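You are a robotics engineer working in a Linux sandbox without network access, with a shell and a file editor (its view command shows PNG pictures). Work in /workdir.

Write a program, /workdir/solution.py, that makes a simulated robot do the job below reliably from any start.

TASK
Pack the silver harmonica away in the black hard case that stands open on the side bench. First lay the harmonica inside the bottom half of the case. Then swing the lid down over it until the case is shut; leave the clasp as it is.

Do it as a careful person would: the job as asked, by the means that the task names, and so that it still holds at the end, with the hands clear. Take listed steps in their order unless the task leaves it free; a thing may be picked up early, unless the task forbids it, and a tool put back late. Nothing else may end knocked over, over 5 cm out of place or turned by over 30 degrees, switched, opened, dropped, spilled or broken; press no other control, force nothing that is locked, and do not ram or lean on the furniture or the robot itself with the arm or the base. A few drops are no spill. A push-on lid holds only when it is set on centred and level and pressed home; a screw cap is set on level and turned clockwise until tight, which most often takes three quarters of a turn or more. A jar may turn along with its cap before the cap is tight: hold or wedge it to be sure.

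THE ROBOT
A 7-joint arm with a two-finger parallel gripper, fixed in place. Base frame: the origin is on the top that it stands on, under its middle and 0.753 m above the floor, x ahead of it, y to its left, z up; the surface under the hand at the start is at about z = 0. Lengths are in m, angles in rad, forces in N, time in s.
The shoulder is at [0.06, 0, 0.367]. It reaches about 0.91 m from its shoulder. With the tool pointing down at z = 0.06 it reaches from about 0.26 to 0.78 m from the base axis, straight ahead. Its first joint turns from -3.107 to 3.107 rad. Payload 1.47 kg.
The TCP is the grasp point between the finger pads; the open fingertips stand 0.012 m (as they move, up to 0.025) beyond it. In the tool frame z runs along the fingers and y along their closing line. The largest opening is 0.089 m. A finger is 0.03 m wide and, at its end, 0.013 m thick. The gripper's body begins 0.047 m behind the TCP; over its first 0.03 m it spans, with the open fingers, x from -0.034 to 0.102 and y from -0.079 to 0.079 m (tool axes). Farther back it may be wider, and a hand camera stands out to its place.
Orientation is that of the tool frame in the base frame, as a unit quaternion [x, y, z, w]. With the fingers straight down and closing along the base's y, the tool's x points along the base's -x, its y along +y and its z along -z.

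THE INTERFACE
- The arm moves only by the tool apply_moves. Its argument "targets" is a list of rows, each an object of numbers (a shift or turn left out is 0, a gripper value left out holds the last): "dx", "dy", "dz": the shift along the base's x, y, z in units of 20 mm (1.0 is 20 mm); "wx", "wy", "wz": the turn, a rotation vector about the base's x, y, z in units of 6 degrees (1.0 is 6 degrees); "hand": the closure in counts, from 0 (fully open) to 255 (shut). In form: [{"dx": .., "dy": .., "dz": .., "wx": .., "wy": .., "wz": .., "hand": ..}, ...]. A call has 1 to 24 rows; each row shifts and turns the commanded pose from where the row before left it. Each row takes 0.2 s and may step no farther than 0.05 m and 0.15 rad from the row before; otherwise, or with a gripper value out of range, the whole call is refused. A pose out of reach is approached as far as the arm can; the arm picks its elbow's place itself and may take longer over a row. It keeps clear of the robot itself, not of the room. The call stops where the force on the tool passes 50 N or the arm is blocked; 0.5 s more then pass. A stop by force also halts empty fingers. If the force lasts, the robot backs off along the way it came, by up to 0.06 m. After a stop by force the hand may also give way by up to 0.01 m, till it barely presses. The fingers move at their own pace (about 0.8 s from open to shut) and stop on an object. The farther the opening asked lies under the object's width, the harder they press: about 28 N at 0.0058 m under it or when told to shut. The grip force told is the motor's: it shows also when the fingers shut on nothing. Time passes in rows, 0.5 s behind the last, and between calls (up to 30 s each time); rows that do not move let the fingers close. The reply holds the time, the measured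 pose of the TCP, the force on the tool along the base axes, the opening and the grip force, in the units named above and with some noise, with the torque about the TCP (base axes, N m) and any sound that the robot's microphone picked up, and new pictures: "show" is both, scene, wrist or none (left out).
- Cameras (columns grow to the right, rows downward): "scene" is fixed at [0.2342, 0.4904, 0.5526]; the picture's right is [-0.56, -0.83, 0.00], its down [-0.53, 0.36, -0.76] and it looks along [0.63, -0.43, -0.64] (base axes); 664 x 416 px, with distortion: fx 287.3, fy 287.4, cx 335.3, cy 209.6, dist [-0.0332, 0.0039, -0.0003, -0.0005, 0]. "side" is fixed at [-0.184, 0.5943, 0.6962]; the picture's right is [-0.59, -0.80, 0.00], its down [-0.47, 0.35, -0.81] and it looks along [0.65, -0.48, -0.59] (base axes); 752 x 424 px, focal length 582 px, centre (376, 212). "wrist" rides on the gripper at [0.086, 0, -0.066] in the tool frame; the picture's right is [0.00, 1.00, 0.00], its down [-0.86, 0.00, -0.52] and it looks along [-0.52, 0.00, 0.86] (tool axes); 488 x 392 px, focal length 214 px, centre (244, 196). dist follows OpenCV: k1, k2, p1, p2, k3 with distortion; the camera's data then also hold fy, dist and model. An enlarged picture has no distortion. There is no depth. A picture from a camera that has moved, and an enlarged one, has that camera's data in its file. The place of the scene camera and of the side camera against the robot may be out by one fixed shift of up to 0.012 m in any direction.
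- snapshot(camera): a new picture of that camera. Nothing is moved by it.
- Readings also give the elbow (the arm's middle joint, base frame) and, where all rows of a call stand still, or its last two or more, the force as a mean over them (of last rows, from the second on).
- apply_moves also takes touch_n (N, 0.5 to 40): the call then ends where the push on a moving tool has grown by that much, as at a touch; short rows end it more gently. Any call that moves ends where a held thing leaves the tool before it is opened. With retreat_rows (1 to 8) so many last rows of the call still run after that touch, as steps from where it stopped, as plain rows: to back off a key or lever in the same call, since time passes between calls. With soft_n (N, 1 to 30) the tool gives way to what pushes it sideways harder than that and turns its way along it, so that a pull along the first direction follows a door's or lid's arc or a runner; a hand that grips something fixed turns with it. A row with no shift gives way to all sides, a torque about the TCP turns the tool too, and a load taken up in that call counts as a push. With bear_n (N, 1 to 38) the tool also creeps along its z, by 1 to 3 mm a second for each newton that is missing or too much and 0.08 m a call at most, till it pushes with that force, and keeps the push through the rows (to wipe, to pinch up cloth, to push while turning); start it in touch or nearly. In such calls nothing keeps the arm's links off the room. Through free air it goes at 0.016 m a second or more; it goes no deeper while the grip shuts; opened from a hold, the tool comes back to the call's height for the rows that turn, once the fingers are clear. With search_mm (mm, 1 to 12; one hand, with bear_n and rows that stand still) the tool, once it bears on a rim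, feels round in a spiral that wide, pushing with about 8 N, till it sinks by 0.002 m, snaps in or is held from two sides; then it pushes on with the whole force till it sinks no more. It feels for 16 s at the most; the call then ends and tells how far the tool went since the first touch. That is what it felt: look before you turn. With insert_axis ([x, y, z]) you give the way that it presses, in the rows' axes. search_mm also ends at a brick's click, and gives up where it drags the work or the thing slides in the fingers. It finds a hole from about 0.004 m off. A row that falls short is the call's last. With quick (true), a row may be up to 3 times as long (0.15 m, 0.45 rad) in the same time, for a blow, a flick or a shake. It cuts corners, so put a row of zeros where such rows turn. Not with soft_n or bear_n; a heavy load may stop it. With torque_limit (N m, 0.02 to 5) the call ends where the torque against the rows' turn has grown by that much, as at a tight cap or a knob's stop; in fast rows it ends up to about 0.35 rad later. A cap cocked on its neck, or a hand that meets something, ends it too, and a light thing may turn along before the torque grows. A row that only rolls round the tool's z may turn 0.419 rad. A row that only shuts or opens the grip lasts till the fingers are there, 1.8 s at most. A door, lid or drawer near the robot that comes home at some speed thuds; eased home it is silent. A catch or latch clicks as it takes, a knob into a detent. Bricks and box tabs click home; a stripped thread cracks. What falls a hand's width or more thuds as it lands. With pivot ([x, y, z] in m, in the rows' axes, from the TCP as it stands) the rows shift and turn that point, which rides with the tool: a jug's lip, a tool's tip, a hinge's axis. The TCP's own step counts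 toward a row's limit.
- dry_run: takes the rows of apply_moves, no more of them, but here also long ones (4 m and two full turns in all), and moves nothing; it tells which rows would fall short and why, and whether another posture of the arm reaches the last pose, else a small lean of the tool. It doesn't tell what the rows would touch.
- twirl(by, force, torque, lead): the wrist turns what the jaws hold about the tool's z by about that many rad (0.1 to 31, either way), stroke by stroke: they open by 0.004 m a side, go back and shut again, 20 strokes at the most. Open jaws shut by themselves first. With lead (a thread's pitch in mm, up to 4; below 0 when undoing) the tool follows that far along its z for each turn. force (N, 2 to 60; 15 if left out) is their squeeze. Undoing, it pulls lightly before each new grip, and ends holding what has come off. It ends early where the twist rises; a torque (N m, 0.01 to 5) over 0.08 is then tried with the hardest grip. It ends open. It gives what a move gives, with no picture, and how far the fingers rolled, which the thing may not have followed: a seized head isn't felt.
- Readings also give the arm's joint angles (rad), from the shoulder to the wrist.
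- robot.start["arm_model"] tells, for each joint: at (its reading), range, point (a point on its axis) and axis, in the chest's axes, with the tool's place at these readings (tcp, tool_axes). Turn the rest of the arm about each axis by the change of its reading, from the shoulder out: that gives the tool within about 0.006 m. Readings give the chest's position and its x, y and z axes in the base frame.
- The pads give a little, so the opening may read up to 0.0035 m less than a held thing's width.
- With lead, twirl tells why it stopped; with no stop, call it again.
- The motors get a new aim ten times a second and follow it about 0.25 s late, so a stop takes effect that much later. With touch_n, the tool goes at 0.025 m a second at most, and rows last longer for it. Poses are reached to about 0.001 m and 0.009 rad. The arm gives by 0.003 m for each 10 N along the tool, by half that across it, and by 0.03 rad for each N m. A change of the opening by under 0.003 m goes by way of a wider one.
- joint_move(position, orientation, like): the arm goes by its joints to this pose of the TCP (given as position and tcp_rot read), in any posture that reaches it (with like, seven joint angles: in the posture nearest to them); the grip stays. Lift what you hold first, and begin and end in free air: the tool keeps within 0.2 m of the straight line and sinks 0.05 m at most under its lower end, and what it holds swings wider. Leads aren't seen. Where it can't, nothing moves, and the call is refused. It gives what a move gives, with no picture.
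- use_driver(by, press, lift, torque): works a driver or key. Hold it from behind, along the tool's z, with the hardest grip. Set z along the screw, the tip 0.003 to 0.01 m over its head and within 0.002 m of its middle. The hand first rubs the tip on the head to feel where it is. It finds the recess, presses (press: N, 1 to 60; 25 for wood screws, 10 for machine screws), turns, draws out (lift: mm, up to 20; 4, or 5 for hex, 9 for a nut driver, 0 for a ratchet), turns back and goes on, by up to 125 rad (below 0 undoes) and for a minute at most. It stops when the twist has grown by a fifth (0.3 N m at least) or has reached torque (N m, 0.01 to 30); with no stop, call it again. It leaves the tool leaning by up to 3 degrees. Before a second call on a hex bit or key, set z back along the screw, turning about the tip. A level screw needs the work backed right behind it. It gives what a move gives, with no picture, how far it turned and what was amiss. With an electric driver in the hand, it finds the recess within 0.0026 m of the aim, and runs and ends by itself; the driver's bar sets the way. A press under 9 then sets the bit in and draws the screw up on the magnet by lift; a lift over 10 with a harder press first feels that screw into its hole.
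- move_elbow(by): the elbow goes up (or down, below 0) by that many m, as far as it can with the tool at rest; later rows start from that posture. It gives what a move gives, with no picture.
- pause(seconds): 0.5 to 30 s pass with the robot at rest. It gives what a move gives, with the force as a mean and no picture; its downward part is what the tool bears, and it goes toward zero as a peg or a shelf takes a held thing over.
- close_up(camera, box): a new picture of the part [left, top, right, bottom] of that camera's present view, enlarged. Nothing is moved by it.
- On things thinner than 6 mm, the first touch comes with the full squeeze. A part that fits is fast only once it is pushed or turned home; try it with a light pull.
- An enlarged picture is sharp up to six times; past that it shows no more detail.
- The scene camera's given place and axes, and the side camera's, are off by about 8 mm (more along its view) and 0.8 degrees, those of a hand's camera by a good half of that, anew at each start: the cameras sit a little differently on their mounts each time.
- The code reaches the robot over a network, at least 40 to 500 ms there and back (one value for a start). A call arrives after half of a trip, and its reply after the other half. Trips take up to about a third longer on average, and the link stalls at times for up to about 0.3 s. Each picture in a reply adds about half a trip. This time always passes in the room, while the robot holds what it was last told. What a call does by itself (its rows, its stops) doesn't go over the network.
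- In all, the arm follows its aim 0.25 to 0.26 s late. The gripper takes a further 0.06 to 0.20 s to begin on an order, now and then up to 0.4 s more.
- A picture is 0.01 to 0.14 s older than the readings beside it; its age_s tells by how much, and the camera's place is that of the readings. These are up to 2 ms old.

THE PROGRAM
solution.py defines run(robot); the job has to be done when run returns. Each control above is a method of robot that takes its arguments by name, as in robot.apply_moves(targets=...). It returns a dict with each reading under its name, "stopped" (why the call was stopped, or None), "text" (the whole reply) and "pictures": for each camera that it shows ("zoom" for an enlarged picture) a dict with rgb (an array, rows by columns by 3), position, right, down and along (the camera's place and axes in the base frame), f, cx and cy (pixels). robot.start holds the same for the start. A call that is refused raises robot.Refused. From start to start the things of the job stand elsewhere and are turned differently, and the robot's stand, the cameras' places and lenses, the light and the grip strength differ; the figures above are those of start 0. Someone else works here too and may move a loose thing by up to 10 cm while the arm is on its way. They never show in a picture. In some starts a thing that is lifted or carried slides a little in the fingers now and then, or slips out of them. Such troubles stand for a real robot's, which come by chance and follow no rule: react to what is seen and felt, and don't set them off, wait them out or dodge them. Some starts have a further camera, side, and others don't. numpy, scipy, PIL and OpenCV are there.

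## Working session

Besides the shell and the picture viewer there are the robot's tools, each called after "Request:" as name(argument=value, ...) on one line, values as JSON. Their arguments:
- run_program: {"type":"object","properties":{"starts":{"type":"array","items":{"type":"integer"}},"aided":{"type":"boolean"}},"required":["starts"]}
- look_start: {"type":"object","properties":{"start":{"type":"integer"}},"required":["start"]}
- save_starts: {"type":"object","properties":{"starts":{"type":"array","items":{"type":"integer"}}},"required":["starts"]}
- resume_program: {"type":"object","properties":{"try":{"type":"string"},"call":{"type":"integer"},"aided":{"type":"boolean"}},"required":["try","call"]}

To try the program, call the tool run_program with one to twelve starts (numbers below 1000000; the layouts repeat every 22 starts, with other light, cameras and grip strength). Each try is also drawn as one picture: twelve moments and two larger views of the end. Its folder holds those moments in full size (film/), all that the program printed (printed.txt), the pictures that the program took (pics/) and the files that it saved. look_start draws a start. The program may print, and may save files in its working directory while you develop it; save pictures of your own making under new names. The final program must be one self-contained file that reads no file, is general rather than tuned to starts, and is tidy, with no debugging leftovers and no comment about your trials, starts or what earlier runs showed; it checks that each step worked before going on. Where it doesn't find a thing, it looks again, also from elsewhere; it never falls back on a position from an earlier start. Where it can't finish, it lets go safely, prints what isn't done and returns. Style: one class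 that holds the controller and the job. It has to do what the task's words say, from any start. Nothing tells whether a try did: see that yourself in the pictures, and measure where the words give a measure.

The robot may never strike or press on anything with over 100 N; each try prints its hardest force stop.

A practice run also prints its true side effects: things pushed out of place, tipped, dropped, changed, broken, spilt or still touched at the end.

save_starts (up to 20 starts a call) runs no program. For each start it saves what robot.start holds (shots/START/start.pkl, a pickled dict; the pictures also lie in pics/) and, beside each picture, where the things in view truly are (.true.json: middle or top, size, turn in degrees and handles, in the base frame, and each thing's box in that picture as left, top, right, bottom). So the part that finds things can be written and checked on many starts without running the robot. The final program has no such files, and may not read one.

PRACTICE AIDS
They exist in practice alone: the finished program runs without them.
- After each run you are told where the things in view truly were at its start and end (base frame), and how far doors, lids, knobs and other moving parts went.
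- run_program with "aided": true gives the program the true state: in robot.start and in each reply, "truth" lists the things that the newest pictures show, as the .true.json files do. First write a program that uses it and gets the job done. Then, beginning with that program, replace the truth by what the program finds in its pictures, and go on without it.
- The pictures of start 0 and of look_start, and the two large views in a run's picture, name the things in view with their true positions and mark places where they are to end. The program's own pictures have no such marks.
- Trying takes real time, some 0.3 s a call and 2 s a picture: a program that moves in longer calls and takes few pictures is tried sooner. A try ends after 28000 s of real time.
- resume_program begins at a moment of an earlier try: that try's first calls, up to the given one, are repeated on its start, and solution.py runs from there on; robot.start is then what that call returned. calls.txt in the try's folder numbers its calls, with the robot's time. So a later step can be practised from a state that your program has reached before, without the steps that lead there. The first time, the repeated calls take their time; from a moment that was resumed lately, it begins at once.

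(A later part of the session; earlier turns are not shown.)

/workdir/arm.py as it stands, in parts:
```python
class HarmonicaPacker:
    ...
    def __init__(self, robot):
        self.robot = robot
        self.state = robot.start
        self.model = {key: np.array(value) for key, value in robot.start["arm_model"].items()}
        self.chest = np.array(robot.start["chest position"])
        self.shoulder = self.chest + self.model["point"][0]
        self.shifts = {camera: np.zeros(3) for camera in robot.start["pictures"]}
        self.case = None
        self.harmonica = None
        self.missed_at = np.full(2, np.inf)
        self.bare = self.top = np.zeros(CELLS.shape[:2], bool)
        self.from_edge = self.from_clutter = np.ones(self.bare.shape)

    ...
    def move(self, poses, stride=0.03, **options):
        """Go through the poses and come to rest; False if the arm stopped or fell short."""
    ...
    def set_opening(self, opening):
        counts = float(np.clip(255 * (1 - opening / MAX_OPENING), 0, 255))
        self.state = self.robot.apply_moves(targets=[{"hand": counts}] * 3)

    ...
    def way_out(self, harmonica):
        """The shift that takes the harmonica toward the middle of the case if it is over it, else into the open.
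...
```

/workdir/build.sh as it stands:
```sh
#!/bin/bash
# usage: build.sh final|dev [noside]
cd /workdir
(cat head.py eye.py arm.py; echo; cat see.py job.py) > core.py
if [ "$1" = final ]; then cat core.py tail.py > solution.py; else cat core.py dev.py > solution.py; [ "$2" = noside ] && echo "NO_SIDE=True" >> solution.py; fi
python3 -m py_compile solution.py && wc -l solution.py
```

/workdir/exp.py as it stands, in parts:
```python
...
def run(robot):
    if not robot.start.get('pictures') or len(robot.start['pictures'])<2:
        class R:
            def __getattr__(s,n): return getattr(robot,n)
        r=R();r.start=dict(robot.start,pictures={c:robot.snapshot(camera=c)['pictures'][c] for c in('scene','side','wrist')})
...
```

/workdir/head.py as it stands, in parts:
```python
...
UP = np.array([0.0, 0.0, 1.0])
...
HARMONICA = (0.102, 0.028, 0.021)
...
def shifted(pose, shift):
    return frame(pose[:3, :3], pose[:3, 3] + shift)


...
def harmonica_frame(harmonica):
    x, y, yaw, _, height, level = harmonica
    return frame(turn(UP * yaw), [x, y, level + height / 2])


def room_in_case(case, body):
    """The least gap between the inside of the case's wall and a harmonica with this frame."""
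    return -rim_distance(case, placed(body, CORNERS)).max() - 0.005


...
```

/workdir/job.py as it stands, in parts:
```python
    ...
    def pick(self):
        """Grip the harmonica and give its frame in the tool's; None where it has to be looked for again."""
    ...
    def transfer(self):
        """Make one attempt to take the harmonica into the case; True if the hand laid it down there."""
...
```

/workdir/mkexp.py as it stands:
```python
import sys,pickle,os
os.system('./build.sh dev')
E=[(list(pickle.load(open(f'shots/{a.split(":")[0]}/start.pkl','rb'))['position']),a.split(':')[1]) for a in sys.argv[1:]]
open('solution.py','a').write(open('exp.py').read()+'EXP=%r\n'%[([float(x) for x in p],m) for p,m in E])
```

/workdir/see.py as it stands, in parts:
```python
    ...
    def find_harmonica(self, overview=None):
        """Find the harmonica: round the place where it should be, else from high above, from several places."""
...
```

```bash
cd /workdir && cat see.py job.py tail.py dev.py e.sh
```

```text
    # ---- Looking ----

    def blockers(self, load=None):
        """The robot and what it holds, as convex clouds of points."""
        joints = self.forward(self.joints[None])[1][0]
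        wrist, palm, mount, lens = placed(self.tool, np.array([-0.2 * UP, -0.1 * UP, [0.03, 0, -0.12], [0.1, 0, -0.08]]))
        limbs = [(self.shoulder - 0.26 * UP, self.shoulder, 0.06), (joints[1], joints[3], 0.07),
                 (joints[3], joints[5], 0.07), (joints[5], wrist, 0.06), (wrist, palm, 0.05), (mount, lens, 0.025),
                 (POST, POST + UP, 0.035)]
        ball = block(*[(-1, -0.4, 0.4, 1)] * 3)
        ball /= np.linalg.norm(ball, axis=1, keepdims=True)
        clouds = [np.vstack(np.linspace(a, b, 8)[:, None] + radius * ball) for a, b, radius in limbs]
        half = self.state["grip_width"] / 2
        hand = [block(np.linspace(-0.055, 0.036, 8), (-0.06, 0.06), (-0.12, -0.044))]
        for side in (-1, 1):
            finger = block((-0.018, 0.018), side * (half + np.array([-0.004, 0.014])), (-0.03, 0.028 - 0.25 * half))
            hand += [finger, np.vstack([finger[::2], block((-0.022, 0.022), (side * 0.02, side * 0.09), [-0.07])])]
        if load is not None:
            hand.append(placed(load, 1.2 * CORNERS))
        plate = PLATE[0] + (PLATE[1] + 0.004) * block(*[(-1, 0, 1)] * 3)
        return clouds + [placed(self.tool, part) for part in hand] + [plate]

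    def view_of(self, camera, picture, load=None, bench=None):
        """A picture taken in the arm's present pose, with its camera's place put right and its layers added."""
        shift = self.tool[:3, :3] @ self.shifts[camera] if camera == "wrist" else self.shifts[camera]
        bench = bench_colour(picture) if bench is None else bench
        return make_view(dict(picture, position=picture["position"] + shift), self.blockers(load), bench, self.case)

    def look(self, camera, load=None):
        return self.view_of(camera, self.robot.snapshot(camera=camera)["pictures"][camera], load)

    def look_closer(self, view, harmonica):
        """An enlarged view from the hand's camera of a place in its present view."""
        pixels = project(view, np.r_[harmonica[:2], 0] + block((-0.08, 0.08), (-0.08, 0.08), [0.02]))
        box = np.clip([pixels.min(0), pixels.max(0)], 0, view["clear"].shape[::-1]).astype(int).ravel().tolist()
        picture = self.robot.close_up(camera="wrist", box=box)["pictures"]["zoom"]
        return self.view_of("wrist", picture, bench=bench_colour(view))

    def go_overhead(self, azimuth, radius):
        """Take the hand's camera high over the bench, looking down; False if the arm does not get there."""
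        axes = hand_axes(azimuth, 0.7)
        eye = self.shoulder * [1, 1, 0] + radius * heading(azimuth) + min(0.6, 1.15 - radius) * UP
        pose = frame(axes, eye - axes @ CAMERA)
        return self.travel(pose, self.inverse(pose[None])[0][0])

    def vantage_points(self, target, distance):
        """Take the hand to one place after another from which its camera sees the target."""
        visited = []
        for pose, posture in self.plan_views(target, distance):
            eye = placed(pose, CAMERA[None])[0]
            if all(np.linalg.norm(eye - other) > 0.1 for other in visited) and self.travel(pose, posture):
                visited.append(eye)
                yield
                if len(visited) == 3:
                    return

    def azimuth(self, point):
        return np.arctan2(point[1] - self.shoulder[1], point[0] - self.shoulder[0])

    def note_bench(self, view, from_above=True):
        """Note where a view shows bare wood; seen from above, that is the top of the bench."""
        wood = view["clear"] * (np.abs(view["grey"]) < 0.45)
        bare = ndimage.binary_opening(sample(view, wood, CELLS) * sample(view, wood, CELLS + 0.03 * UP) > 0.5)
        self.bare = self.bare | bare
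        if from_above:
            aside = np.linalg.norm(CELLS[..., :2] - view["position"][:2], axis=-1)
            self.top = self.top | (bare & (aside < 1.2 * view["position"][2]))

    def map_bench(self):
        """Work out how far each place is from the bench's edge, and from the things that are to be left alone."""
        patches = ndimage.label(ndimage.binary_opening(self.top, iterations=2))[0]
        wood = patches == np.argmax(np.bincount(patches.ravel(), minlength=2)[1:]) + 1
        tray = rim_distance(self.case, CELLS)
        local = placed(np.linalg.inv(harmonica_frame(self.harmonica)), CELLS)[..., :2]
        body = box_distance(local, 0.0, np.array(HARMONICA[:2]) / 2)
        bench = np.zeros(wood.shape, np.uint8)
        borne = (tray < -0.02) | (body < 0) | (np.linalg.norm(CELLS, axis=-1) < 0.05)
        paint(bench, np.argwhere(wood | borne)[:, ::-1], 1)
        job = np.min([body, tray, lid_distance(self.case, CELLS + 0.08 * UP)], axis=0) < 0.015
        clutter = ndimage.binary_opening((bench > 0) & ~self.bare & ~job, iterations=2)
        clutter |= box_distance(placed(np.linalg.inv(case_frame(self.case)), CELLS), *CLASP) < 0
        self.from_edge, self.from_clutter = depth_within(bench > 0), depth_within(~clutter)

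    def find_case(self):
        """Find the case, measure it from close by, and set the cameras' places right."""
        views = {camera: self.view_of(camera, picture) for camera, picture in self.robot.start["pictures"].items()}
        case, score = search_case(list(views.values()), np.zeros(2), 0.8, np.pi / 2)
        for azimuth in (0.0, 0.9, -0.9, 1.8, -1.8):
            if score < 0.35 and self.go_overhead(azimuth, 0.3):
                views = {camera: self.look(camera) for camera in self.shifts}
                case, score = search_case(list(views.values()), np.zeros(2), 0.8, np.pi / 2)
        if score < 0.35:
            raise RuntimeError("the case was not found")
        self.case = case
        self.set_opening(MAX_OPENING)
        pictures = [views["wrist"]]
        if self.go_overhead(self.azimuth(case), 0.5):
            pictures.append(self.look("wrist"))
            self.note_bench(pictures[-1])
        for _ in self.vantage_points(np.r_[case[:2], 0.03], 0.4):
            picture = self.robot.snapshot(camera="wrist")["pictures"]["wrist"]
            self.shifts["wrist"] = lens_shift(pictures + [picture], self.tool)
            view = self.view_of("wrist", picture)
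            if self.follow_case([view], lid_step=0.1):
                break
        else:
            raise RuntimeError("the case was not found")
        self.note_bench(view)
        for camera in set(self.shifts) - {"wrist"}:
            view = self.look(camera)
            self.shifts[camera] = camera_shift(view, self.case)
            self.note_bench(dict(view, position=view["position"] + self.shifts[camera]), from_above=False)
        return pictures[-1]

    def follow_case(self, views, lid_step=0.0):
        """Fit the case to new views, searching round its place if it has been moved; False if they do not show it."""
        steps = (0.006, 0.006, 0.06, lid_step)
        case, score = fit_case(views, self.case, steps)
        if case_agreement(views, case) < 0.75:
            other = fit_case(views, search_case(views, self.case[:2], 0.14, self.case[3])[0], steps)
            case = other[0] if other[1] > score + 0.05 else case
        if case_agreement(views, case) < 0.5:
            return False
        self.case = case
        return True

    def case_has_moved(self, load=None):
        """Look with all cameras whether the case is still where it was; if not, take its new place."""
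        before = self.case
        self.follow_case([self.look(camera, load) for camera in self.shifts])
        if np.linalg.norm(self.case[:2] - before[:2]) < 0.012 and abs(wrap(self.case[2] - before[2])) < 0.15:
            self.case = before
        return self.case is not before

    def rate(self, view, bar):
        """Fit a harmonica at a bar, and give it with its score over the score needed at that place.

        Its covers mirror the room and may look dark; less proof is needed where nothing else can be taken for it.
        """
        flat = np.r_[bar[:3], HARMONICA[1:], resting_level(self.case, bar)]
        handled = self.harmonica is not None
        fits = [fit_harmonica(view, flat)] + ([fit_rails(view, flat)] if handled else [])
        bar, score = max(fits, key=lambda fit: fit[1] - 0.15 * on_its_side(fit[0]))
        spot = np.r_[bar[:2], 0][None]
        if rim_distance(self.case, spot)[0] < 0:
            return bar, score - 0.45
        was_bare = min(on_map(self.from_clutter, spot)[0], on_map(self.from_edge, spot)[0]) > 0.01
        return bar, score - (0.62 if handled and was_bare else 0.75)

    def sight_harmonica(self, view, middle, reach, least=-0.15):
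        """The bars round the middle that may be the harmonica, best first."""
        fits = sorted((self.rate(view, bar) for bar in silver_bars(view, middle, reach)), key=lambda fit: -fit[1])
        return [bar for bar, margin in fits if margin > least]

    def inspect(self, place):
        """Look for the harmonica round a place, from up to three sides; True if it is found."""
        by_case = np.linalg.norm(place - self.case[:2]) < 0.12
        for _ in self.vantage_points(np.r_[place, 0.02], 0.4 if by_case else 0.3):
            view = self.look("wrist")
            self.note_bench(view)
            if by_case:
                self.follow_case([view], lid_step=0.1)
            for bar in self.sight_harmonica(view, place, 0.22)[:2]:
                harmonica, margin = self.rate(self.look_closer(view, bar), bar)
                if margin > 0:
                    self.harmonica = harmonica
                    self.map_bench()
                    return True
        return False

    def find_harmonica(self, overview=None):
        """Find the harmonica: round the place where it should be, else from high above, from several places."""
        bars = [self.harmonica] if overview is None else self.sight_harmonica(overview, overview["position"], 0.7, 0.09)
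        if bars and self.inspect(bars[0][:2]):
            return
        for swing, radius in ((0.0, 0.65), (0.3, 0.5), (-0.3, 0.5), (0.0, 0.35), (0.3, 0.7), (-0.2, 0.7)):
            if self.go_overhead(self.azimuth(self.case) + swing, radius):
                view = self.look("wrist")
                self.note_bench(view)
                for bar in self.sight_harmonica(view, view["position"], 0.7)[:3]:
                    if self.rate(self.look_closer(view, bar), bar)[1] > 0 and self.inspect(bar[:2]):
                        return
        raise RuntimeError("the harmonica was not found")

    def watch_harmonica(self):
        """Measure the harmonica again on the way down to it; False if it seems to be no longer there.

        A poor view does not count where the last one was poor too and the harmonica proved to be still there.
        """
        harmonica, margin = self.rate(self.look("wrist"), self.harmonica)
        if margin > 0 and np.linalg.norm(harmonica[:2] - self.harmonica[:2]) < 0.015:
            self.harmonica = harmonica
        elif np.linalg.norm(self.missed_at - self.harmonica[:2]) > 0.012:
            self.missed_at = self.harmonica[:2].copy()
            return False
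        return True

    # ---- The job ----

    def holding(self):
        return 0.015 < self.state["grip_width"] < 0.036 and self.state["finger_force"] > 5

    def drag(self):
        """Draw the harmonica away from what keeps the fingers from closing round it."""
        for path, posture in self.plan_drags(self.harmonica):
            if self.travel(path[0], posture) and self.can_follow(path[1:]):
                break
        else:
            raise RuntimeError("the harmonica is out of reach")
        self.set_opening(0.0)
        touch, way = path[-2], path[-1][:3, 3] - path[-2][:3, 3]
        if (self.move([shifted(touch, 0.03 * UP)])
                and not self.move([shifted(touch, -0.014 * UP)], stride=0.003, touch_n=4)):
            pressed = shifted(self.tool, -0.002 * UP)
            self.move([pressed, shifted(pressed, way)], stride=0.005)
        self.move([shifted(self.tool, 0.03 * UP)], stride=0.015)

    def pick(self):
        """Grip the harmonica and give its frame in the tool's; None where it has to be looked for again."""
        for choice, top, posture in self.plan_grasps(self.harmonica):
            flip, _, offset, skew = choice
            grasp = self.grasp_pose(self.harmonica, *choice)
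            load = self.load_pose(self.harmonica, grasp, flip, offset, skew)
            joints = self.trace([glide(top, grasp, 8)], posture, 0.0)[3][0]
            places = self.plan_places(load, self.harmonica[4])[:8]
            if (next(self.plan_carries(grasp, joints, load, places), None) is not None
                    and self.travel(top, posture) and self.can_follow([grasp])):
                break
        else:
            return self.drag()
        self.set_opening(self.grasp_opening(self.harmonica, skew))
        for height in (0.13, 0.04):
            if not (self.move([shifted(grasp, height * UP)]) and self.watch_harmonica()):
                return None
            grasp = self.grasp_pose(self.harmonica, *choice)
        self.move([shifted(grasp, 0.03 * UP)])
        if not self.move([grasp], stride=0.005, touch_n=5):
            if self.tool[2, 3] > grasp[2, 3] + 0.006:
                self.move([shifted(self.tool, 0.03 * UP)])
                return self.drag() if self.watch_harmonica() else None
            self.move([shifted(self.tool, 0.002 * UP)])
        self.set_opening(0.0)
        return self.load_pose(self.harmonica, self.tool, flip, offset, skew) if self.holding() else None

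    def carry(self, load):
        """Take the harmonica to just over the case and give the pose to lay it down in; None if that fails."""
        for _ in range(3):
            places = self.plan_places(load, self.harmonica[4])[:8]
            carries = self.plan_carries(self.tool, self.joints, load, places)
            path = next((path for path in carries if self.can_follow(path)), None)
            if path is None:
                return None
            for part in (path[:11], path[11:-3]):
                arrived = self.move(part, stride=0.02)
                self.harmonica[:2] = (self.tool @ load)[:2, 3]
                if not self.holding():
                    return None
                if self.case_has_moved(load) or not arrived:
                    break
            else:
                return path[-1]
        return None

    def lay_down(self, place):
        """Lower the harmonica till it touches the case; False if it fell out of the fingers on the way."""
        if self.move([shifted(place, 0.02 * UP)], stride=0.01, touch_n=4):
            self.move([shifted(place, -0.006 * UP)], stride=0.002, touch_n=3)
        return self.holding()

    def let_go(self):
        """Open the fingers and lift them clear."""
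        self.set_opening(max(0.045, self.state["grip_width"]))
        self.move([shifted(self.tool, 0.05 * UP)], stride=0.015)

    def set_down(self):
        """Lower what the fingers hold till it rests on something."""
        if self.holding():
            self.move([shifted(self.tool, (0.02 - self.tool[2, 3]) * UP)], stride=0.005, touch_n=3)

    def transfer(self):
        """Make one attempt to take the harmonica into the case; True if the hand laid it down there."""
        load = self.pick()
        place = None if load is None else self.carry(load)
        laid = place is not None and self.lay_down(place)
        if not laid:
            self.set_down()
        self.let_go()
        return laid

    def stow_harmonica(self, overview):
        """Lay the harmonica flat in the case, and see that it lies there; one that fell in is laid down again."""
        self.find_harmonica(overview)
        laid, tippings = False, 2
        for _ in range(24):
            if on_its_side(self.harmonica) and tippings:
                tippings -= 1
                self.drag()
            else:
                laid = self.transfer()
            self.find_harmonica()
            if (laid and room_in_case(self.case, harmonica_frame(self.harmonica)) > 0.001
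                    and not (on_its_side(self.harmonica) and tippings)):
                return
        raise RuntimeError("the harmonica could not be laid in the case")

    def swing_lid(self):
        """Push the lid down from behind and ease it home; True if the fingertips then bore on a shut lid."""
        self.set_opening(0.0)
        for path, posture in self.plan_swings():
            if self.travel(path[0], posture) and self.can_follow(path[1:]):
                break
        else:
            raise RuntimeError("the back of the lid is out of reach")
        if self.case_has_moved() or not self.move(path[1:4], stride=0.005, touch_n=4) or self.case_has_moved():
            return False
        if self.move(path[4:-1], stride=0.01):
            self.move(path[-1:], stride=0.0008, touch_n=4)
        height = placed(self.tool, FINGERTIP * UP[None])[0, 2] - 0.013 * np.linalg.norm(self.tool[:2, 2])
        self.move([shifted(self.tool, 0.04 * UP)], stride=0.015)
        return abs(height - CASE_SHUT) < 0.005

    def measure_lid(self):
        """Look at the case from above and with the fixed cameras, and take the lid's angle."""
        for _ in self.vantage_points(np.r_[self.case[:2], 0.03], 0.4):
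            views = [self.look(camera) for camera in self.shifts]
            trials = [np.r_[self.case[:3], angle] for angle in np.radians(range(0, 111, 10))]
            self.case = max(trials, key=lambda trial: sum(case_match(view, trial) for view in views))
            if self.follow_case(views, lid_step=0.1):
                return
        raise RuntimeError("the case is no longer in sight")

    def shut_lid(self):
        """Swing the lid down, and check by touch and by sight that it is shut."""
        for _ in range(4):
            felt_shut = self.swing_lid()
            self.measure_lid()
            if felt_shut and self.case[3] < 0.12:
                return
        raise RuntimeError("the lid could not be shut")

    def pack(self):
        to_do = "the harmonica is not in the case, and the lid is not shut"
        try:
            self.stow_harmonica(self.find_case())
            to_do = "the lid is not shut"
            self.shut_lid()
            print("The harmonica is in the case, and the lid is shut.")
        except (RuntimeError, self.robot.Refused) as trouble:
            print(f"Not done: {to_do} ({trouble}).")
            if self.holding():
                self.set_down()
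                self.let_go()
        self.rise(0.27)


def run(robot):
    HarmonicaPacker(robot).pack()
import pickle,time
_f=open('trace.txt','w',buffering=1)
def tp(*a): print(*a,file=_f)
LOG=[]
class Spy:
    def __init__(s,r):
        s.r=r;s.start=r.start;s.Refused=r.Refused;s.n=0;s.tag='start';s.last=r.start;s.P=None
        if NO_SIDE: s.start=dict(r.start,pictures={k:v for k,v in r.start['pictures'].items() if k!='side'})
        s.note('start',r.start,{})
    def note(s,name,st,k):
        if 'position' in st: s.last=st
        if name=='snapshot':
            T={t['name']:t for t in st.get('truth') or []}
            if 'harmonica' in T: tp('   TRUE H',T['harmonica']['centre'],T['harmonica']['yaw'],T['harmonica']['tilt'],*(['C',T['hard case']['centre'],T['hard case']['yaw']] if 'hard case' in T else []))
        if st.get('pictures'):
            P=s.P
            LOG.append(dict(tag=s.tag,n=s.n,call=name,pictures={c:{} for c in st['pictures']},state={a:s.last[a] for a in('position','tcp_rot','joint angles','grip_width')},
               case=None if P is None or P.case is None else P.case.copy(),harm=None if P is None or P.harmonica is None else P.harmonica.copy(),shifts=None if P is None else dict(P.shifts)))
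        if name in('close_up','snapshot'): tp(s.n,'  pic',name,k.get('camera'));return
        if name=='dry_run':
            if 'fall short:' in st['text']: tp(s.n,'  dry',st['text'][:150])
            return
        extra=[l[:70] for l in st['text'].split('\n') if l.startswith(('heard','stopped','out of'))]
        tp(s.n,s.tag,name[:5],'t%.0f'%st['clock'],st['position'],'F',st['contact_force'],'w',st['grip_width'],np.round(st['joint angles'],1).tolist(),*extra)
    def __getattr__(s,name):
        def f(**k):
            s.n+=1
            try: st=getattr(s.r,name)(**k)
            except s.Refused as e: tp(s.n,name,'REFUSED',e);raise
            s.note(name,st,k);return st
        return f
def _show(v):
    if isinstance(v,np.ndarray): return 'pose' if v.ndim==2 else str(v.round(4).tolist())
    if isinstance(v,dict): return 'view'
    if isinstance(v,(list,tuple)): return '('+', '.join(_show(a) for a in v[:3])+')'
    if isinstance(v,(float,np.floating)): return '%.3f'%v
    return str(v)
def _wrap(name):
    g=getattr(HarmonicaPacker,name)
    def f(s,*a,**k):
        old=s.robot.tag;s.robot.tag=name
        try: r=g(s,*a,**k)
        finally: s.robot.tag=old
        tp('>>',name,_show(r),'C',_show(s.case),'H',_show(s.harmonica),*(['room %.4f'%room_in_case(s.case,harmonica_frame(s.harmonica))] if name=='inspect' and r else []))
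        if name in('find_case','carry'): LOG.append(dict(tag='map',pictures={},bare=np.packbits(s.bare),edge=s.from_edge.astype(np.float16),clutter=s.from_clutter.astype(np.float16)));tp('>> shifts',{c:_show(v) for c,v in s.shifts.items()})
        return r
    setattr(HarmonicaPacker,name,f)
for _n in 'find_case follow_case case_has_moved sight_harmonica inspect watch_harmonica pick carry lay_down swing_lid measure_lid drag'.split():
    if hasattr(HarmonicaPacker,_n): _wrap(_n)
_pc=HarmonicaPacker.plan_carries
def _pc2(s,start,joints,load,places):
    for p in _pc(s,start,joints,load,places):
        if s.robot.tag=='carry': LOG.append(dict(tag='path',pictures={},track=(p@load)[:,:3,3]))
        yield p
HarmonicaPacker.plan_carries=_pc2
_fh=fit_harmonica
def fit_harmonica(v,h,*a,**k):
    r=_fh(v,h,*a,**k)
    if r[1]>.6 or _spy.tag!='sight_harmonica': tp('   fit',_spy.tag,_show(r))
    return r
_fr=fit_rails
def fit_rails(v,h):
    r=_fr(v,h)
    if r[1]>.4: tp('   rails',_spy.tag,_show(r))
    return r
_pg=HarmonicaPacker.plan_grasps
def _pg2(s,h):
    for c,top,q in _pg(s,h):
        tp('   grasp',np.round(c,3).tolist(),'crowd %.2f'%s.crowding(s.grasp_pose(h,*c)[None],s.grasp_opening(h,c[3]))[0]);yield c,top,q
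HarmonicaPacker.plan_grasps=_pg2
_ca=case_agreement
def case_agreement(v,c):
    r=_ca(v,c);tp('   agree %.2f'%r,_show(c));return r
def run(robot):
    global _spy
    _spy=Spy(robot);P=HarmonicaPacker(_spy);_spy.P=P
    try: P.pack()
    finally: pickle.dump(LOG,open('log.pkl','wb'))
NO_SIDE=False
python3 ev2.py "$@" | sed 's/stopped in row [0-9]*: the force on the tool changed[^}]*/touch/g; s/stopped in row [0-9]*: the held thing left[^}]*/slip/g; s/{carry slip} \[carry None\]/SLIP/g; s/\[watch_harmonica False\] \[pick None\]/MISS/g; s/{drag touch} \[drag None\]/DRAG/g; s/ R[a-z]\.[4-6][0-9]//g' | cut -c1-700
```

```bash
cd /workdir && python3 - <<'E'
s=open('exp.py').read()
s=s.replace("""        class R:
            def __getattr__(s,n): return getattr(robot,n)""","""        real=robot
        class R:
            def __getattr__(s,n): return getattr(real,n)""")
open('exp.py','w').write(s)
E
python3 mkexp.py; ls runs | tail -20; sed -n 38,58p runs/011_start10/calls.txt | cut -c1-150
```

```text
1180 solution.py
009_start3
009_start4
009_start5
009_start6
009_start7
009_start9
010_start10
010_start18
010_start19
010_start20
010_start3
010_start4
010_start5
010_start9
011_start10
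011_start4
012_start10
012_start11
012_start3
013_start10
38 75.1 s apply_moves
39 77.0 s apply_moves
40 79.4 s apply_moves
41 82.5 s joint_move
42 83.7 s apply_moves
43 83.9 s snapshot
44 86.5 s close_up
45 89.5 s joint_move
46 90.7 s apply_moves
47 90.9 s dry_run
48 92.7 s apply_moves
49 95.3 s apply_moves
50 99.4 s apply_moves
51 101.0 s apply_moves
52 103.8 s apply_moves
53 104.7 s joint_move
54 106.0 s apply_moves
55 106.1 s snapshot
56 108.5 s close_up
57 111.4 s apply_moves
```

Request:
resume_program(try="011_start10", call=42, aided=true)

```text
start 10: the program ran to its end; ended at 247 s after 97 calls; force stops 0; side effects: none; picture: runs/014_start10/film.png
truly, at the start (base frame, m): harmonica middle [0.481, 0.634, 0.011], turned -155.0 degrees; hard case middle [0.3, 0.343, 0.01], turned -15.0 degrees; hard case lid middle [0.326, 0.441, 0.103], turned to 90.0 degrees (shut 0.0, open 110.0); hard case clasp middle [0.293, 0.255, 0.023], slid to 0.016 (shut 0.0, open 0.016)
truly, at the end (base frame, m): harmonica middle [0.297, 0.349, 0.02], turned 45.0 degrees; hard case middle [0.3, 0.343, 0.01], turned -15.0 degrees; hard case lid middle [0.301, 0.347, 0.037], turned to 1.5 degrees (shut 0.0, open 110.0); hard case clasp middle [0.293, 0.255, 0.023], slid to 0.016 (shut 0.0, open 0.016); recorder power switch middle [0.407, 0.111, 0.033], slid to 0.0 (shut 0.0, open 0.011); record button middle [0.439, 0.113, 0.032], slid to -0.0 (shut 0.0, open 0.002); recorder phantom power button middle [0.425, 0.092, 0.032], slid to -0.0 (shut 0.0, open 0.002); clap pad middle [0.525, 0.232, 0.035], slid to -0.0 (shut 0.0, open 0.002); play button middle [0.411, 0.071, 0.032], slid to -0.0 (shut 0.0, open 0.002); hat pad middle [0.56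, 0.261, 0.035], slid to -0.0 (shut 0.0, open 0.002); field recorder middle [0.445, 0.078, 0.015], turned -124.0 degrees; headphone plug middle [0.313, 0.016, 0.006], turned 45.0 degrees; start button middle [0.56, 0.171, 0.034], slid to -0.0 (shut 0.0, open 0.002)
truly, parts that move: hard case lid turns from 0 (shut) to 110 (open) degrees: 90 at the start, 1.1 to 90 on the way, 1.5 at the end; hard case clasp slides from 0 (shut) to 16 (open) mm: 16 at the start, 16 to 16 on the way, 16 at the end; recorder power switch slides from 0 (shut) to 11 (open) mm: 0 at the start, 0 to 0 on the way, 0 at the end; record button slides from 0 (shut) to 2 (open) mm: -0 at the start, -0 to -0 on the way, -0 at the end; recorder phantom power button slides from 0 (shut) to 2 (open) mm: -0 at the start, -0 to -0 on the way, -0 at the end; clap pad slides from 0 (shut) to 2 (open) mm: -0 at the start, -0 to -0 on the way, -0 at the end; play button slides from 0 (shut) to 2 (open) mm: -0 at the start, -0 to -0 on the way, -0 at the end; hat pad slides from 0 (shut) to 2 (open) mm: -0 at the start, -0 to -0 on the way, -0 at the end
The harmonica is in the case, and the lid is shut.
```

```bash
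cd /workdir && grep -v "pic \|agree\|fit \|shifts" runs/014_start10/trace.txt | cut -c1-200 | sed -n 10,100p
```

```text
   TRUE H [0.189, 0.289, 0.014] -61.0 90 C [0.3, 0.343, 0.01] -15.0
   TRUE H [0.189, 0.289, 0.014] -61.0 90 C [0.3, 0.343, 0.01] -15.0
>> find_case view C [0.2973, 0.3457, 1.3072, 1.5666] H None
10 inspect joint t97 [0.1991, 0.2893, 0.2599] F [0.1, -0.1, -0.2] w 0.0885 [1.1, -0.4, 0.1, 2.7, 0.0, 0.9, -0.0]
11 inspect apply t99 [0.1984, 0.2882, 0.2598] F [0.4, -0.1, 0.1] w 0.0885 [1.1, -0.4, 0.1, 2.7, 0.0, 0.9, -0.0]
   TRUE H [0.189, 0.289, 0.014] -61.0 90 C [0.3, 0.343, 0.01] -15.0
   rails sight_harmonica ([0.1826, 0.2883, 2.0701, 0.021, 0.028, 0.0], 0.990)
>> sight_harmonica ([0.1826, 0.2883, 2.0701, 0.021, 0.028, 0.0], [0.3884, 0.1115, 0.9642, 0.028, 0.021, 0.0], [0.3883, 0.1111, 0.9676, 0.028, 0.021, 0.0]) C [0.2973, 0.3457, 1.3072, 1.5666] H [0.19, 0
   rails inspect ([0.183, 0.2889, 2.0714, 0.021, 0.028, 0.0], 0.997)
>> inspect True C [0.2973, 0.3457, 1.3072, 1.5666] H [0.183, 0.2889, 2.0714, 0.021, 0.028, 0.0] room -0.0752
14 drag apply t105 [0.1981, 0.2876, 0.2702] F [0.2, -0.2, 0.1] w 0.0885 [1.1, -0.5, 0.1, 2.6, 0.0, 0.9, -0.0]
15 drag joint t106 [0.1832, 0.2887, 0.304] F [-0.5, -0.7, 0.0] w 0.0885 [1.1, -0.5, 0.0, 2.6, 0.0, 1.1, -0.0]
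16 drag apply t108 [0.1828, 0.2888, 0.3041] F [-0.2, 0.0, 0.7] w 0.0885 [1.1, -0.5, 0.0, 2.6, 0.0, 1.1, -0.0]
18 drag apply t110 [0.1828, 0.2888, 0.304] F [-0.3, -0.6, 0.7] w 0.0001 [1.1, -0.5, 0.0, 2.6, 0.0, 1.1, -0.0]
19 drag apply t112 [0.1825, 0.2898, 0.0819] F [1.0, -1.2, 0.6] w 0.0001 [1.1, 0.1, 0.1, 2.8, -0.1, 0.2, 0.1]
20 drag apply t116 [0.1831, 0.287, 0.0396] F [0.7, 0.2, -0.6] w 0.0001 [1.2, 0.3, -0.0, 2.8, -0.1, 0.0, 0.1]
21 drag apply t118 [0.1834, 0.2869, 0.0695] F [-0.3, 0.1, 0.3] w 0.0001 [1.1, 0.2, 0.0, 2.8, -0.1, 0.1, 0.0]
>> drag None C [0.2973, 0.3457, 1.3072, 1.5666] H [0.183, 0.2889, 2.0714, 0.021, 0.028, 0.0]
22 inspect apply t121 [0.1818, 0.2872, 0.2711] F [-0.2, 0.4, 0.5] w 0.0001 [1.1, -0.5, 0.1, 2.7, 0.0, 1.0, -0.0]
23 inspect joint t122 [0.1915, 0.3087, 0.2605] F [-0.5, -0.5, 0.1] w 0.0001 [1.1, -0.4, 0.0, 2.6, 0.0, 0.9, -0.0]
24 inspect apply t123 [0.1916, 0.3074, 0.2591] F [-0.2, 0.0, 0.9] w 0.0001 [1.1, -0.4, 0.0, 2.6, 0.0, 0.9, -0.0]
   TRUE H [0.154, 0.205, 0.014] -61.0 90 C [0.3, 0.343, 0.01] -15.0
>> sight_harmonica () C [0.2973, 0.3457, 1.3072, 1.5666] H [0.183, 0.2889, 2.0714, 0.021, 0.028, 0.0]
26 inspect apply t127 [0.1908, 0.3078, 0.2703] F [0.0, -0.1, -0.1] w 0.0001 [1.1, -0.4, 0.0, 2.6, 0.0, 0.9, -0.0]
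27 inspect joint t129 [0.2038, 0.2919, 0.2599] F [-0.4, -0.6, 0.2] w 0.0001 [1.1, -0.4, 0.0, 2.6, 0.0, 0.9, 1.0]
28 inspect apply t130 [0.204, 0.291, 0.26] F [-1.1, 0.3, -0.6] w 0.0001 [1.1, -0.4, 0.0, 2.6, 0.0, 0.9, 1.0]
   TRUE H [0.154, 0.205, 0.014] -61.0 90 C [0.3, 0.343, 0.01] -15.0
   rails sight_harmonica ([0.1474, 0.2071, 2.0902, 0.021, 0.028, 0.0], 0.977)
>> sight_harmonica ([0.1461, 0.2029, 2.0897, 0.028, 0.021, 0.0]) C [0.2973, 0.3457, 1.3072, 1.5666] H [0.183, 0.2889, 2.0714, 0.021, 0.028, 0.0]
   rails inspect ([0.1484, 0.2066, 2.0847, 0.021, 0.028, 0.0], 0.999)
>> inspect True C [0.2973, 0.3457, 1.3072, 1.5666] H [0.1484, 0.2066, 2.0847, 0.021, 0.028, 0.0] room -0.1341
31 drag joint t137 [0.1699, 0.1738, 0.3043] F [0.4, 0.4, -0.2] w 0.0001 [0.7, -0.5, -0.0, 2.6, 0.3, 1.6, 0.5]
32 drag apply t138 [0.1702, 0.174, 0.3043] F [-0.1, -0.3, 0.6] w 0.0001 [0.7, -0.4, -0.0, 2.6, 0.3, 1.6, 0.5]
34 drag apply t140 [0.1702, 0.1739, 0.3042] F [-0.8, 0.4, 0.0] w 0.0001 [0.7, -0.4, -0.0, 2.6, 0.3, 1.6, 0.5]
35 drag apply t142 [0.1701, 0.1737, 0.0869] F [0.0, 0.2, -0.6] w 0.0001 [0.7, 0.2, 0.0, 2.7, 0.4, 0.8, 0.2]
36 drag apply t145 [0.1698, 0.1731, 0.0565] F [-0.5, -0.3, 0.7] w 0.0001 [0.7, 0.3, 0.0, 2.7, 0.5, 0.7, 0.1] stopped in row 12: the force on the tool changed by as much as was ask
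37 drag apply t148 [0.1922, 0.186, 0.0564] F [-0.9, 0.1, 7.2] w 0.0001 [0.7, 0.3, 0.0, 2.6, 0.5, 0.8, 0.1]
38 drag apply t149 [0.1926, 0.1862, 0.0846] F [-0.1, -0.4, -0.1] w 0.0001 [0.7, 0.2, 0.0, 2.6, 0.4, 0.9, 0.2]
>> drag None C [0.2973, 0.3457, 1.3072, 1.5666] H [0.1484, 0.2066, 2.0847, 0.021, 0.028, 0.0]
39 inspect apply t152 [0.1924, 0.1865, 0.2708] F [0.0, -0.4, 0.0] w 0.0001 [0.6, -0.3, 0.0, 2.5, 0.3, 1.5, 0.4]
40 inspect joint t153 [0.1749, 0.2677, 0.2598] F [-0.1, 0.5, 0.1] w 0.0001 [1.1, -0.4, 0.0, 2.6, 0.0, 1.1, -0.0]
41 inspect apply t155 [0.1737, 0.2684, 0.2602] F [-0.3, -0.1, 0.0] w 0.0001 [1.1, -0.4, 0.0, 2.6, 0.0, 1.1, -0.0]
   TRUE H [0.176, 0.217, 0.014] -60.0 90 C [0.3, 0.343, 0.01] -15.0
   rails sight_harmonica ([0.1704, 0.216, 2.0774, 0.021, 0.028, 0.0], 0.991)
>> sight_harmonica ([0.1704, 0.216, 2.0774, 0.021, 0.028, 0.0]) C [0.2973, 0.3457, 1.3072, 1.5666] H [0.1484, 0.2066, 2.0847, 0.021, 0.028, 0.0]
   rails inspect ([0.1701, 0.2173, 2.0805, 0.021, 0.028, 0.0], 0.999)
>> inspect True C [0.2973, 0.3457, 1.3072, 1.5666] H [0.1701, 0.2173, 2.0805, 0.021, 0.028, 0.0] room -0.1179
   grasp [3.142, 0.436, -0.034, 0.0] crowd 0.00
44 pick joint t167 [0.1502, 0.2543, 0.2754] F [0.1, 1.3, -0.5] w 0.0001 [1.3, -0.3, 0.1, 2.5, -0.2, 1.3, 2.6]
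45 pick apply t168 [0.1496, 0.2529, 0.2752] F [0.2, -0.1, -0.1] w 0.0001 [1.3, -0.3, 0.1, 2.5, -0.2, 1.3, 2.6]
47 pick apply t170 [0.1496, 0.2529, 0.2752] F [0.5, 0.1, -1.1] w 0.0444 [1.3, -0.3, 0.1, 2.5, -0.2, 1.3, 2.6]
48 pick apply t172 [0.149, 0.2524, 0.1616] F [0.8, 1.3, -0.1] w 0.0444 [1.3, -0.1, 0.1, 2.7, -0.3, 0.9, 2.7]
   TRUE H [0.176, 0.217, 0.014] -60.0 90 C [0.3, 0.343, 0.01] -15.0
   rails watch_harmonica ([0.1757, 0.2203, 2.1083, 0.021, 0.028, 0.0], 0.986)
>> watch_harmonica True C [0.2973, 0.3457, 1.3072, 1.5666] H [0.1757, 0.2203, 2.1083, 0.021, 0.028, 0.0]
50 pick apply t174 [0.1546, 0.2565, 0.0716] F [-0.1, -0.1, 0.1] w 0.0444 [1.3, 0.3, 0.0, 2.6, -0.5, 0.7, 2.9]
   TRUE H [0.176, 0.217, 0.014] -60.0 90 C [0.3, 0.343, 0.01] -15.0
   rails watch_harmonica ([0.1751, 0.2197, 2.0878, 0.021, 0.028, 0.0], 1.000)
>> watch_harmonica True C [0.2973, 0.3457, 1.3072, 1.5666] H [0.1751, 0.2197, 2.0878, 0.021, 0.028, 0.0]
52 pick apply t176 [0.1548, 0.2554, 0.0625] F [0.3, 0.6, -0.7] w 0.0444 [1.3, 0.3, 0.0, 2.6, -0.5, 0.6, 2.9]
53 pick apply t179 [0.1551, 0.2577, 0.0323] F [-0.1, 0.0, 0.8] w 0.0444 [1.4, 0.4, -0.0, 2.6, -0.6, 0.6, 3.0]
54 pick apply t180 [0.1551, 0.2576, 0.0324] F [1.0, 0.1, 1.4] w 0.0211 [1.4, 0.4, -0.0, 2.6, -0.6, 0.6, 3.0]
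>> pick pose C [0.2973, 0.3457, 1.3072, 1.5666] H [0.1751, 0.2197, 2.0878, 0.021, 0.028, 0.0]
56 carry apply t190 [0.2112, 0.2856, 0.0922] F [0.0, 0.0, -0.9] w 0.021 [1.2, 0.1, -0.1, 2.7, -1.9, 0.3, 2.5]
   TRUE H [0.253, 0.303, 0.074] 23.0 90 C [0.3, 0.343, 0.01] -15.0
   TRUE H [0.253, 0.303, 0.074] 23.0 90 C [0.3, 0.343, 0.01] -15.0
   TRUE H [0.253, 0.303, 0.074] 23.0 90 C [0.3, 0.343, 0.01] -15.0
>> follow_case True C [0.2969, 0.3459, 1.2987, 1.5666] H [0.2511, 0.301, 2.0878, 0.021, 0.028, 0.0]
>> case_has_moved False C [0.2973, 0.3457, 1.3072, 1.5666] H [0.2511, 0.301, 2.0878, 0.021, 0.028, 0.0]
60 carry apply t194 [0.2659, 0.3166, 0.0925] F [-0.1, -0.9, -0.2] w 0.021 [1.0, 0.3, -0.1, 2.5, -2.5, 0.1, 2.6]
   TRUE H [0.298, 0.349, 0.074] 45.0 90 C [0.3, 0.343, 0.01] -15.0
   TRUE H [0.298, 0.349, 0.074] 45.0 90 C [0.3, 0.343, 0.01] -15.0
   TRUE H [0.298, 0.349, 0.074] 45.0 90 C [0.3, 0.343, 0.01] -15.0
>> follow_case True C [0.2973, 0.3453, 1.2994, 1.5666] H [0.2971, 0.346, 2.0878, 0.021, 0.028, 0.0]
>> case_has_moved False C [0.2973, 0.3457, 1.3072, 1.5666] H [0.2971, 0.346, 2.0878, 0.021, 0.028, 0.0]
>> carry pose C [0.2973, 0.3457, 1.3072, 1.5666] H [0.2971, 0.346, 2.0878, 0.021, 0.028, 0.0]
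64 lay_down apply t198 [0.2654, 0.3173, 0.0579] F [-0.9, -0.2, -0.8] w 0.021 [0.8, 0.4, 0.1, 2.5, -2.6, 0.2, 2.7]
65 lay_down apply t201 [0.2651, 0.3163, 0.0386] F [0.0, 0.3, -0.1] w 0.021 [0.7, 0.5, 0.2, 2.5, -2.6, 0.3, 2.6] stopped in row 13: the force on the tool changed by as much as was ask
>> lay_down True C [0.2973, 0.3457, 1.3072, 1.5666] H [0.2971, 0.346, 2.0878, 0.021, 0.028, 0.0]
66 start apply t202 [0.2651, 0.3163, 0.0385] F [-1.0, 0.8, -0.4] w 0.045 [0.7, 0.5, 0.2, 2.5, -2.6, 0.3, 2.6]
67 start apply t204 [0.2661, 0.3165, 0.0881] F [0.0, -0.3, 0.3] w 0.045 [0.7, 0.3, 0.2, 2.5, -2.4, 0.1, 2.5]
68 inspect apply t207 [0.2652, 0.3155, 0.2706] F [0.1, -0.4, 0.7] w 0.045 [1.3, -0.5, -0.3, 2.8, -0.6, 0.4, 0.7]
69 inspect joint t209 [0.2614, 0.2935, 0.3289] F [0.0, -1.0, -0.4] w 0.045 [1.0, -0.7, 0.0, 2.7, 0.0, 0.7, 0.0]
70 inspect apply t210 [0.2613, 0.2939, 0.3279] F [-0.9, -0.3, -0.5] w 0.045 [1.0, -0.7, 0.0, 2.7, 0.0, 0.7, -0.0]
   TRUE H [0.297, 0.349, 0.02] 45.0 90 C [0.3, 0.343, 0.01] -15.0
>> follow_case True C [0.2969, 0.3457, 1.3001, 1.5717] H [0.2971, 0.346, 2.0878, 0.021, 0.028, 0.0]
   rails sight_harmonica ([0.2927, 0.348, 0.7986, 0.021, 0.028, 0.0065], 0.993)
>> sight_harmonica ([0.2934, 0.3485, 0.7955, 0.028, 0.021, 0.0065]) C [0.2969, 0.3457, 1.3001, 1.5717] H [0.2971, 0.346, 2.0878, 0.021, 0.028, 0.0]
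   rails inspect ([0.2934, 0.3483, 0.7864, 0.021, 0.028, 0.0065], 0.950)
>> inspect True C [0.2969, 0.3457, 1.3001, 1.5717] H [0.2934, 0.3483, 0.7864, 0.021, 0.028, 0.0065] room 0.0203
73 swing_lid apply t215 [0.2612, 0.2942, 0.3281] F [0.1, 1.2, 0.0] w 0.0 [1.0, -0.7, 0.0, 2.7, 0.0, 0.7, -0.0]
```

View /workdir/runs/014_start10/film.png

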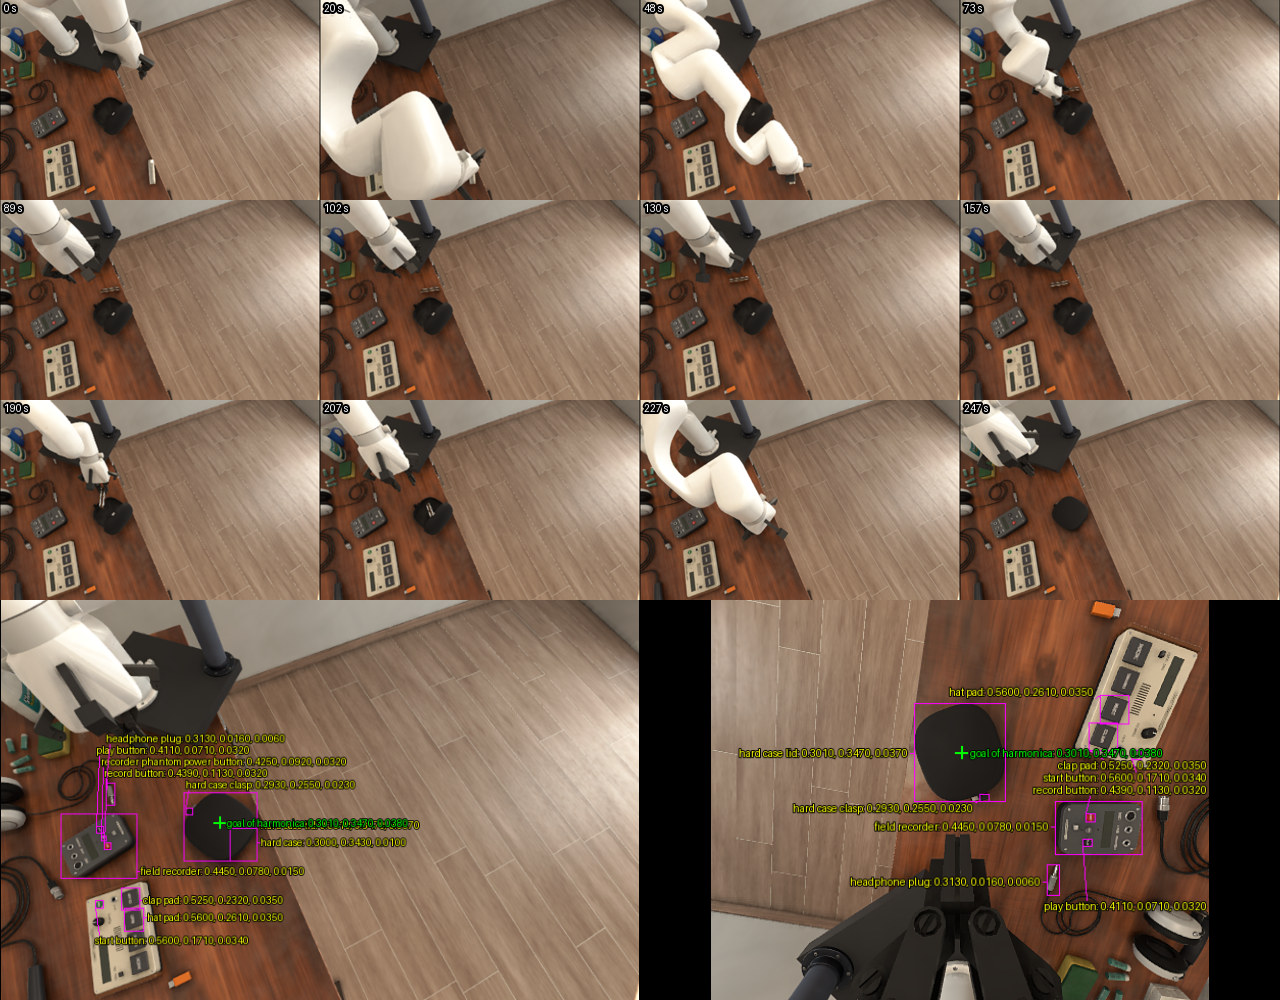

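```bash
cd /workdir && mkdir -p old/v9 && cp head.py eye.py arm.py see.py job.py old/v9/ && grep -h ">> pick pose" -B1 runs/01[0-2]*/trace.txt | grep -o " w 0\.0[0-9]*" | sort | uniq -c; python3 - <<'E'
s=open('job.py').read()
s=s.replace('''    def carry(self, load):''','''    def tip_over(self):
        """Tip the harmonica flat that stands on its side between the fingers: one of them leads its upper edge over."""
        grip = self.tool
        way = grip[:3, 1] * np.sign(grip[:3, 1] @ self.way_out(self.harmonica))
        self.set_opening(0.045)
        pivot = (0.045 + HARMONICA[2]) / 2 * way - 0.005 * UP
        arc = [pivot + 0.03 * (np.sin(angle) * way + np.cos(angle) * UP) for angle in np.radians(range(-45, 16, 10))]
        self.move([shifted(grip, shift) for shift in [arc[0][2] * UP] + arc], stride=0.004, touch_n=8)
        self.harmonica[:2] += 0.025 * way[:2]

    def carry(self, load):''')
s=s.replace('''        load = self.pick()
        place = None if load is None else self.carry(load)
''','''        load = self.pick()
        if load is not None and self.state["grip_width"] < 0.023 and self.tippings < 3:
            self.tippings += 1
            load = self.tip_over()
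        place = None if load is None else self.carry(load)
''')
a=s.index("        laid, tippings = False, 2");b=s.index('        raise RuntimeError("the harmonica could not be laid')
s=s[:a]+'''        for _ in range(24):
            laid = self.transfer()
            self.find_harmonica()
            if laid and room_in_case(self.case, harmonica_frame(self.harmonica)) > 0.001:
                return
'''+s[b:]
open('job.py','w').write(s)
s=open('arm.py').read()
s=s.replace('''        self.missed_at = np.full(2, np.inf)
''','''        self.missed_at = np.full(2, np.inf)
        self.tippings = 0
''')
open('arm.py','w').write(s)
s=open('dev.py').read()
s=s.replace("measure_lid drag'","measure_lid drag tip_over'")
open('dev.py','w').write(s)
E
python3 mkexp.py
```

```text
      3  w 0.0277
      1  w 0.0278
      3  w 0.0279
     10  w 0.028
     11  w 0.0281
      2  w 0.0282
      1  w 0.0283
      1  w 0.0297
      1  w 0.0328
1188 solution.py
```

Request:
resume_program(try="011_start10", call=42, aided=true)

```text
start 10: the program ran to its end; ended at 382 s after 161 calls; force stops 0; side effects: none; picture: runs/015_start10/film.png
truly, at the start (base frame, m): harmonica middle [0.481, 0.634, 0.011], turned -155.0 degrees; hard case middle [0.3, 0.343, 0.01], turned -15.0 degrees; hard case lid middle [0.326, 0.441, 0.103], turned to 90.0 degrees (shut 0.0, open 110.0); hard case clasp middle [0.293, 0.255, 0.023], slid to 0.016 (shut 0.0, open 0.016)
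truly, at the end (base frame, m): harmonica middle [0.294, 0.34, 0.02], turned 45.0 degrees; hard case middle [0.3, 0.343, 0.01], turned -15.0 degrees; hard case lid middle [0.301, 0.347, 0.036], turned to 1.2 degrees (shut 0.0, open 110.0); hard case clasp middle [0.293, 0.255, 0.023], slid to 0.016 (shut 0.0, open 0.016); recorder power switch middle [0.407, 0.111, 0.033], slid to 0.0 (shut 0.0, open 0.011); record button middle [0.439, 0.113, 0.032], slid to -0.0 (shut 0.0, open 0.002); recorder phantom power button middle [0.425, 0.092, 0.032], slid to -0.0 (shut 0.0, open 0.002); clap pad middle [0.525, 0.232, 0.035], slid to -0.0 (shut 0.0, open 0.002); play button middle [0.411, 0.071, 0.032], slid to -0.0 (shut 0.0, open 0.002); hat pad middle [0.56, 0.261, 0.035], slid to -0.0 (shut 0.0, open 0.002); field recorder middle [0.445, 0.078, 0.015], turned -124.0 degrees; headphone plug middle [0.313, 0.016, 0.006], turned 45.0 degrees; start button middle [0.56, 0.171, 0.034], slid to -0.0 (shut 0.0, open 0.002)
truly, parts that move: hard case lid turns from 0 (shut) to 110 (open) degrees: 90 at the start, 1 to 90 on the way, 1.2 at the end; hard case clasp slides from 0 (shut) to 16 (open) mm: 16 at the start, 16 to 16 on the way, 16 at the end; recorder power switch slides from 0 (shut) to 11 (open) mm: 0 at the start, 0 to 0 on the way, 0 at the end; clap pad slides from 0 (shut) to 2 (open) mm: -0 at the start, -0 to -0 on the way, -0 at the end; record button slides from 0 (shut) to 2 (open) mm: -0 at the start, -0 to -0 on the way, -0 at the end; recorder phantom power button slides from 0 (shut) to 2 (open) mm: -0 at the start, -0 to -0 on the way, -0 at the end; play button slides from 0 (shut) to 2 (open) mm: -0 at the start, -0 to -0 on the way, -0 at the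 end; hat pad slides from 0 (shut) to 2 (open) mm: -0 at the start, -0 to -0 on the way, -0 at the end
The harmonica is in the case, and the lid is shut.
```

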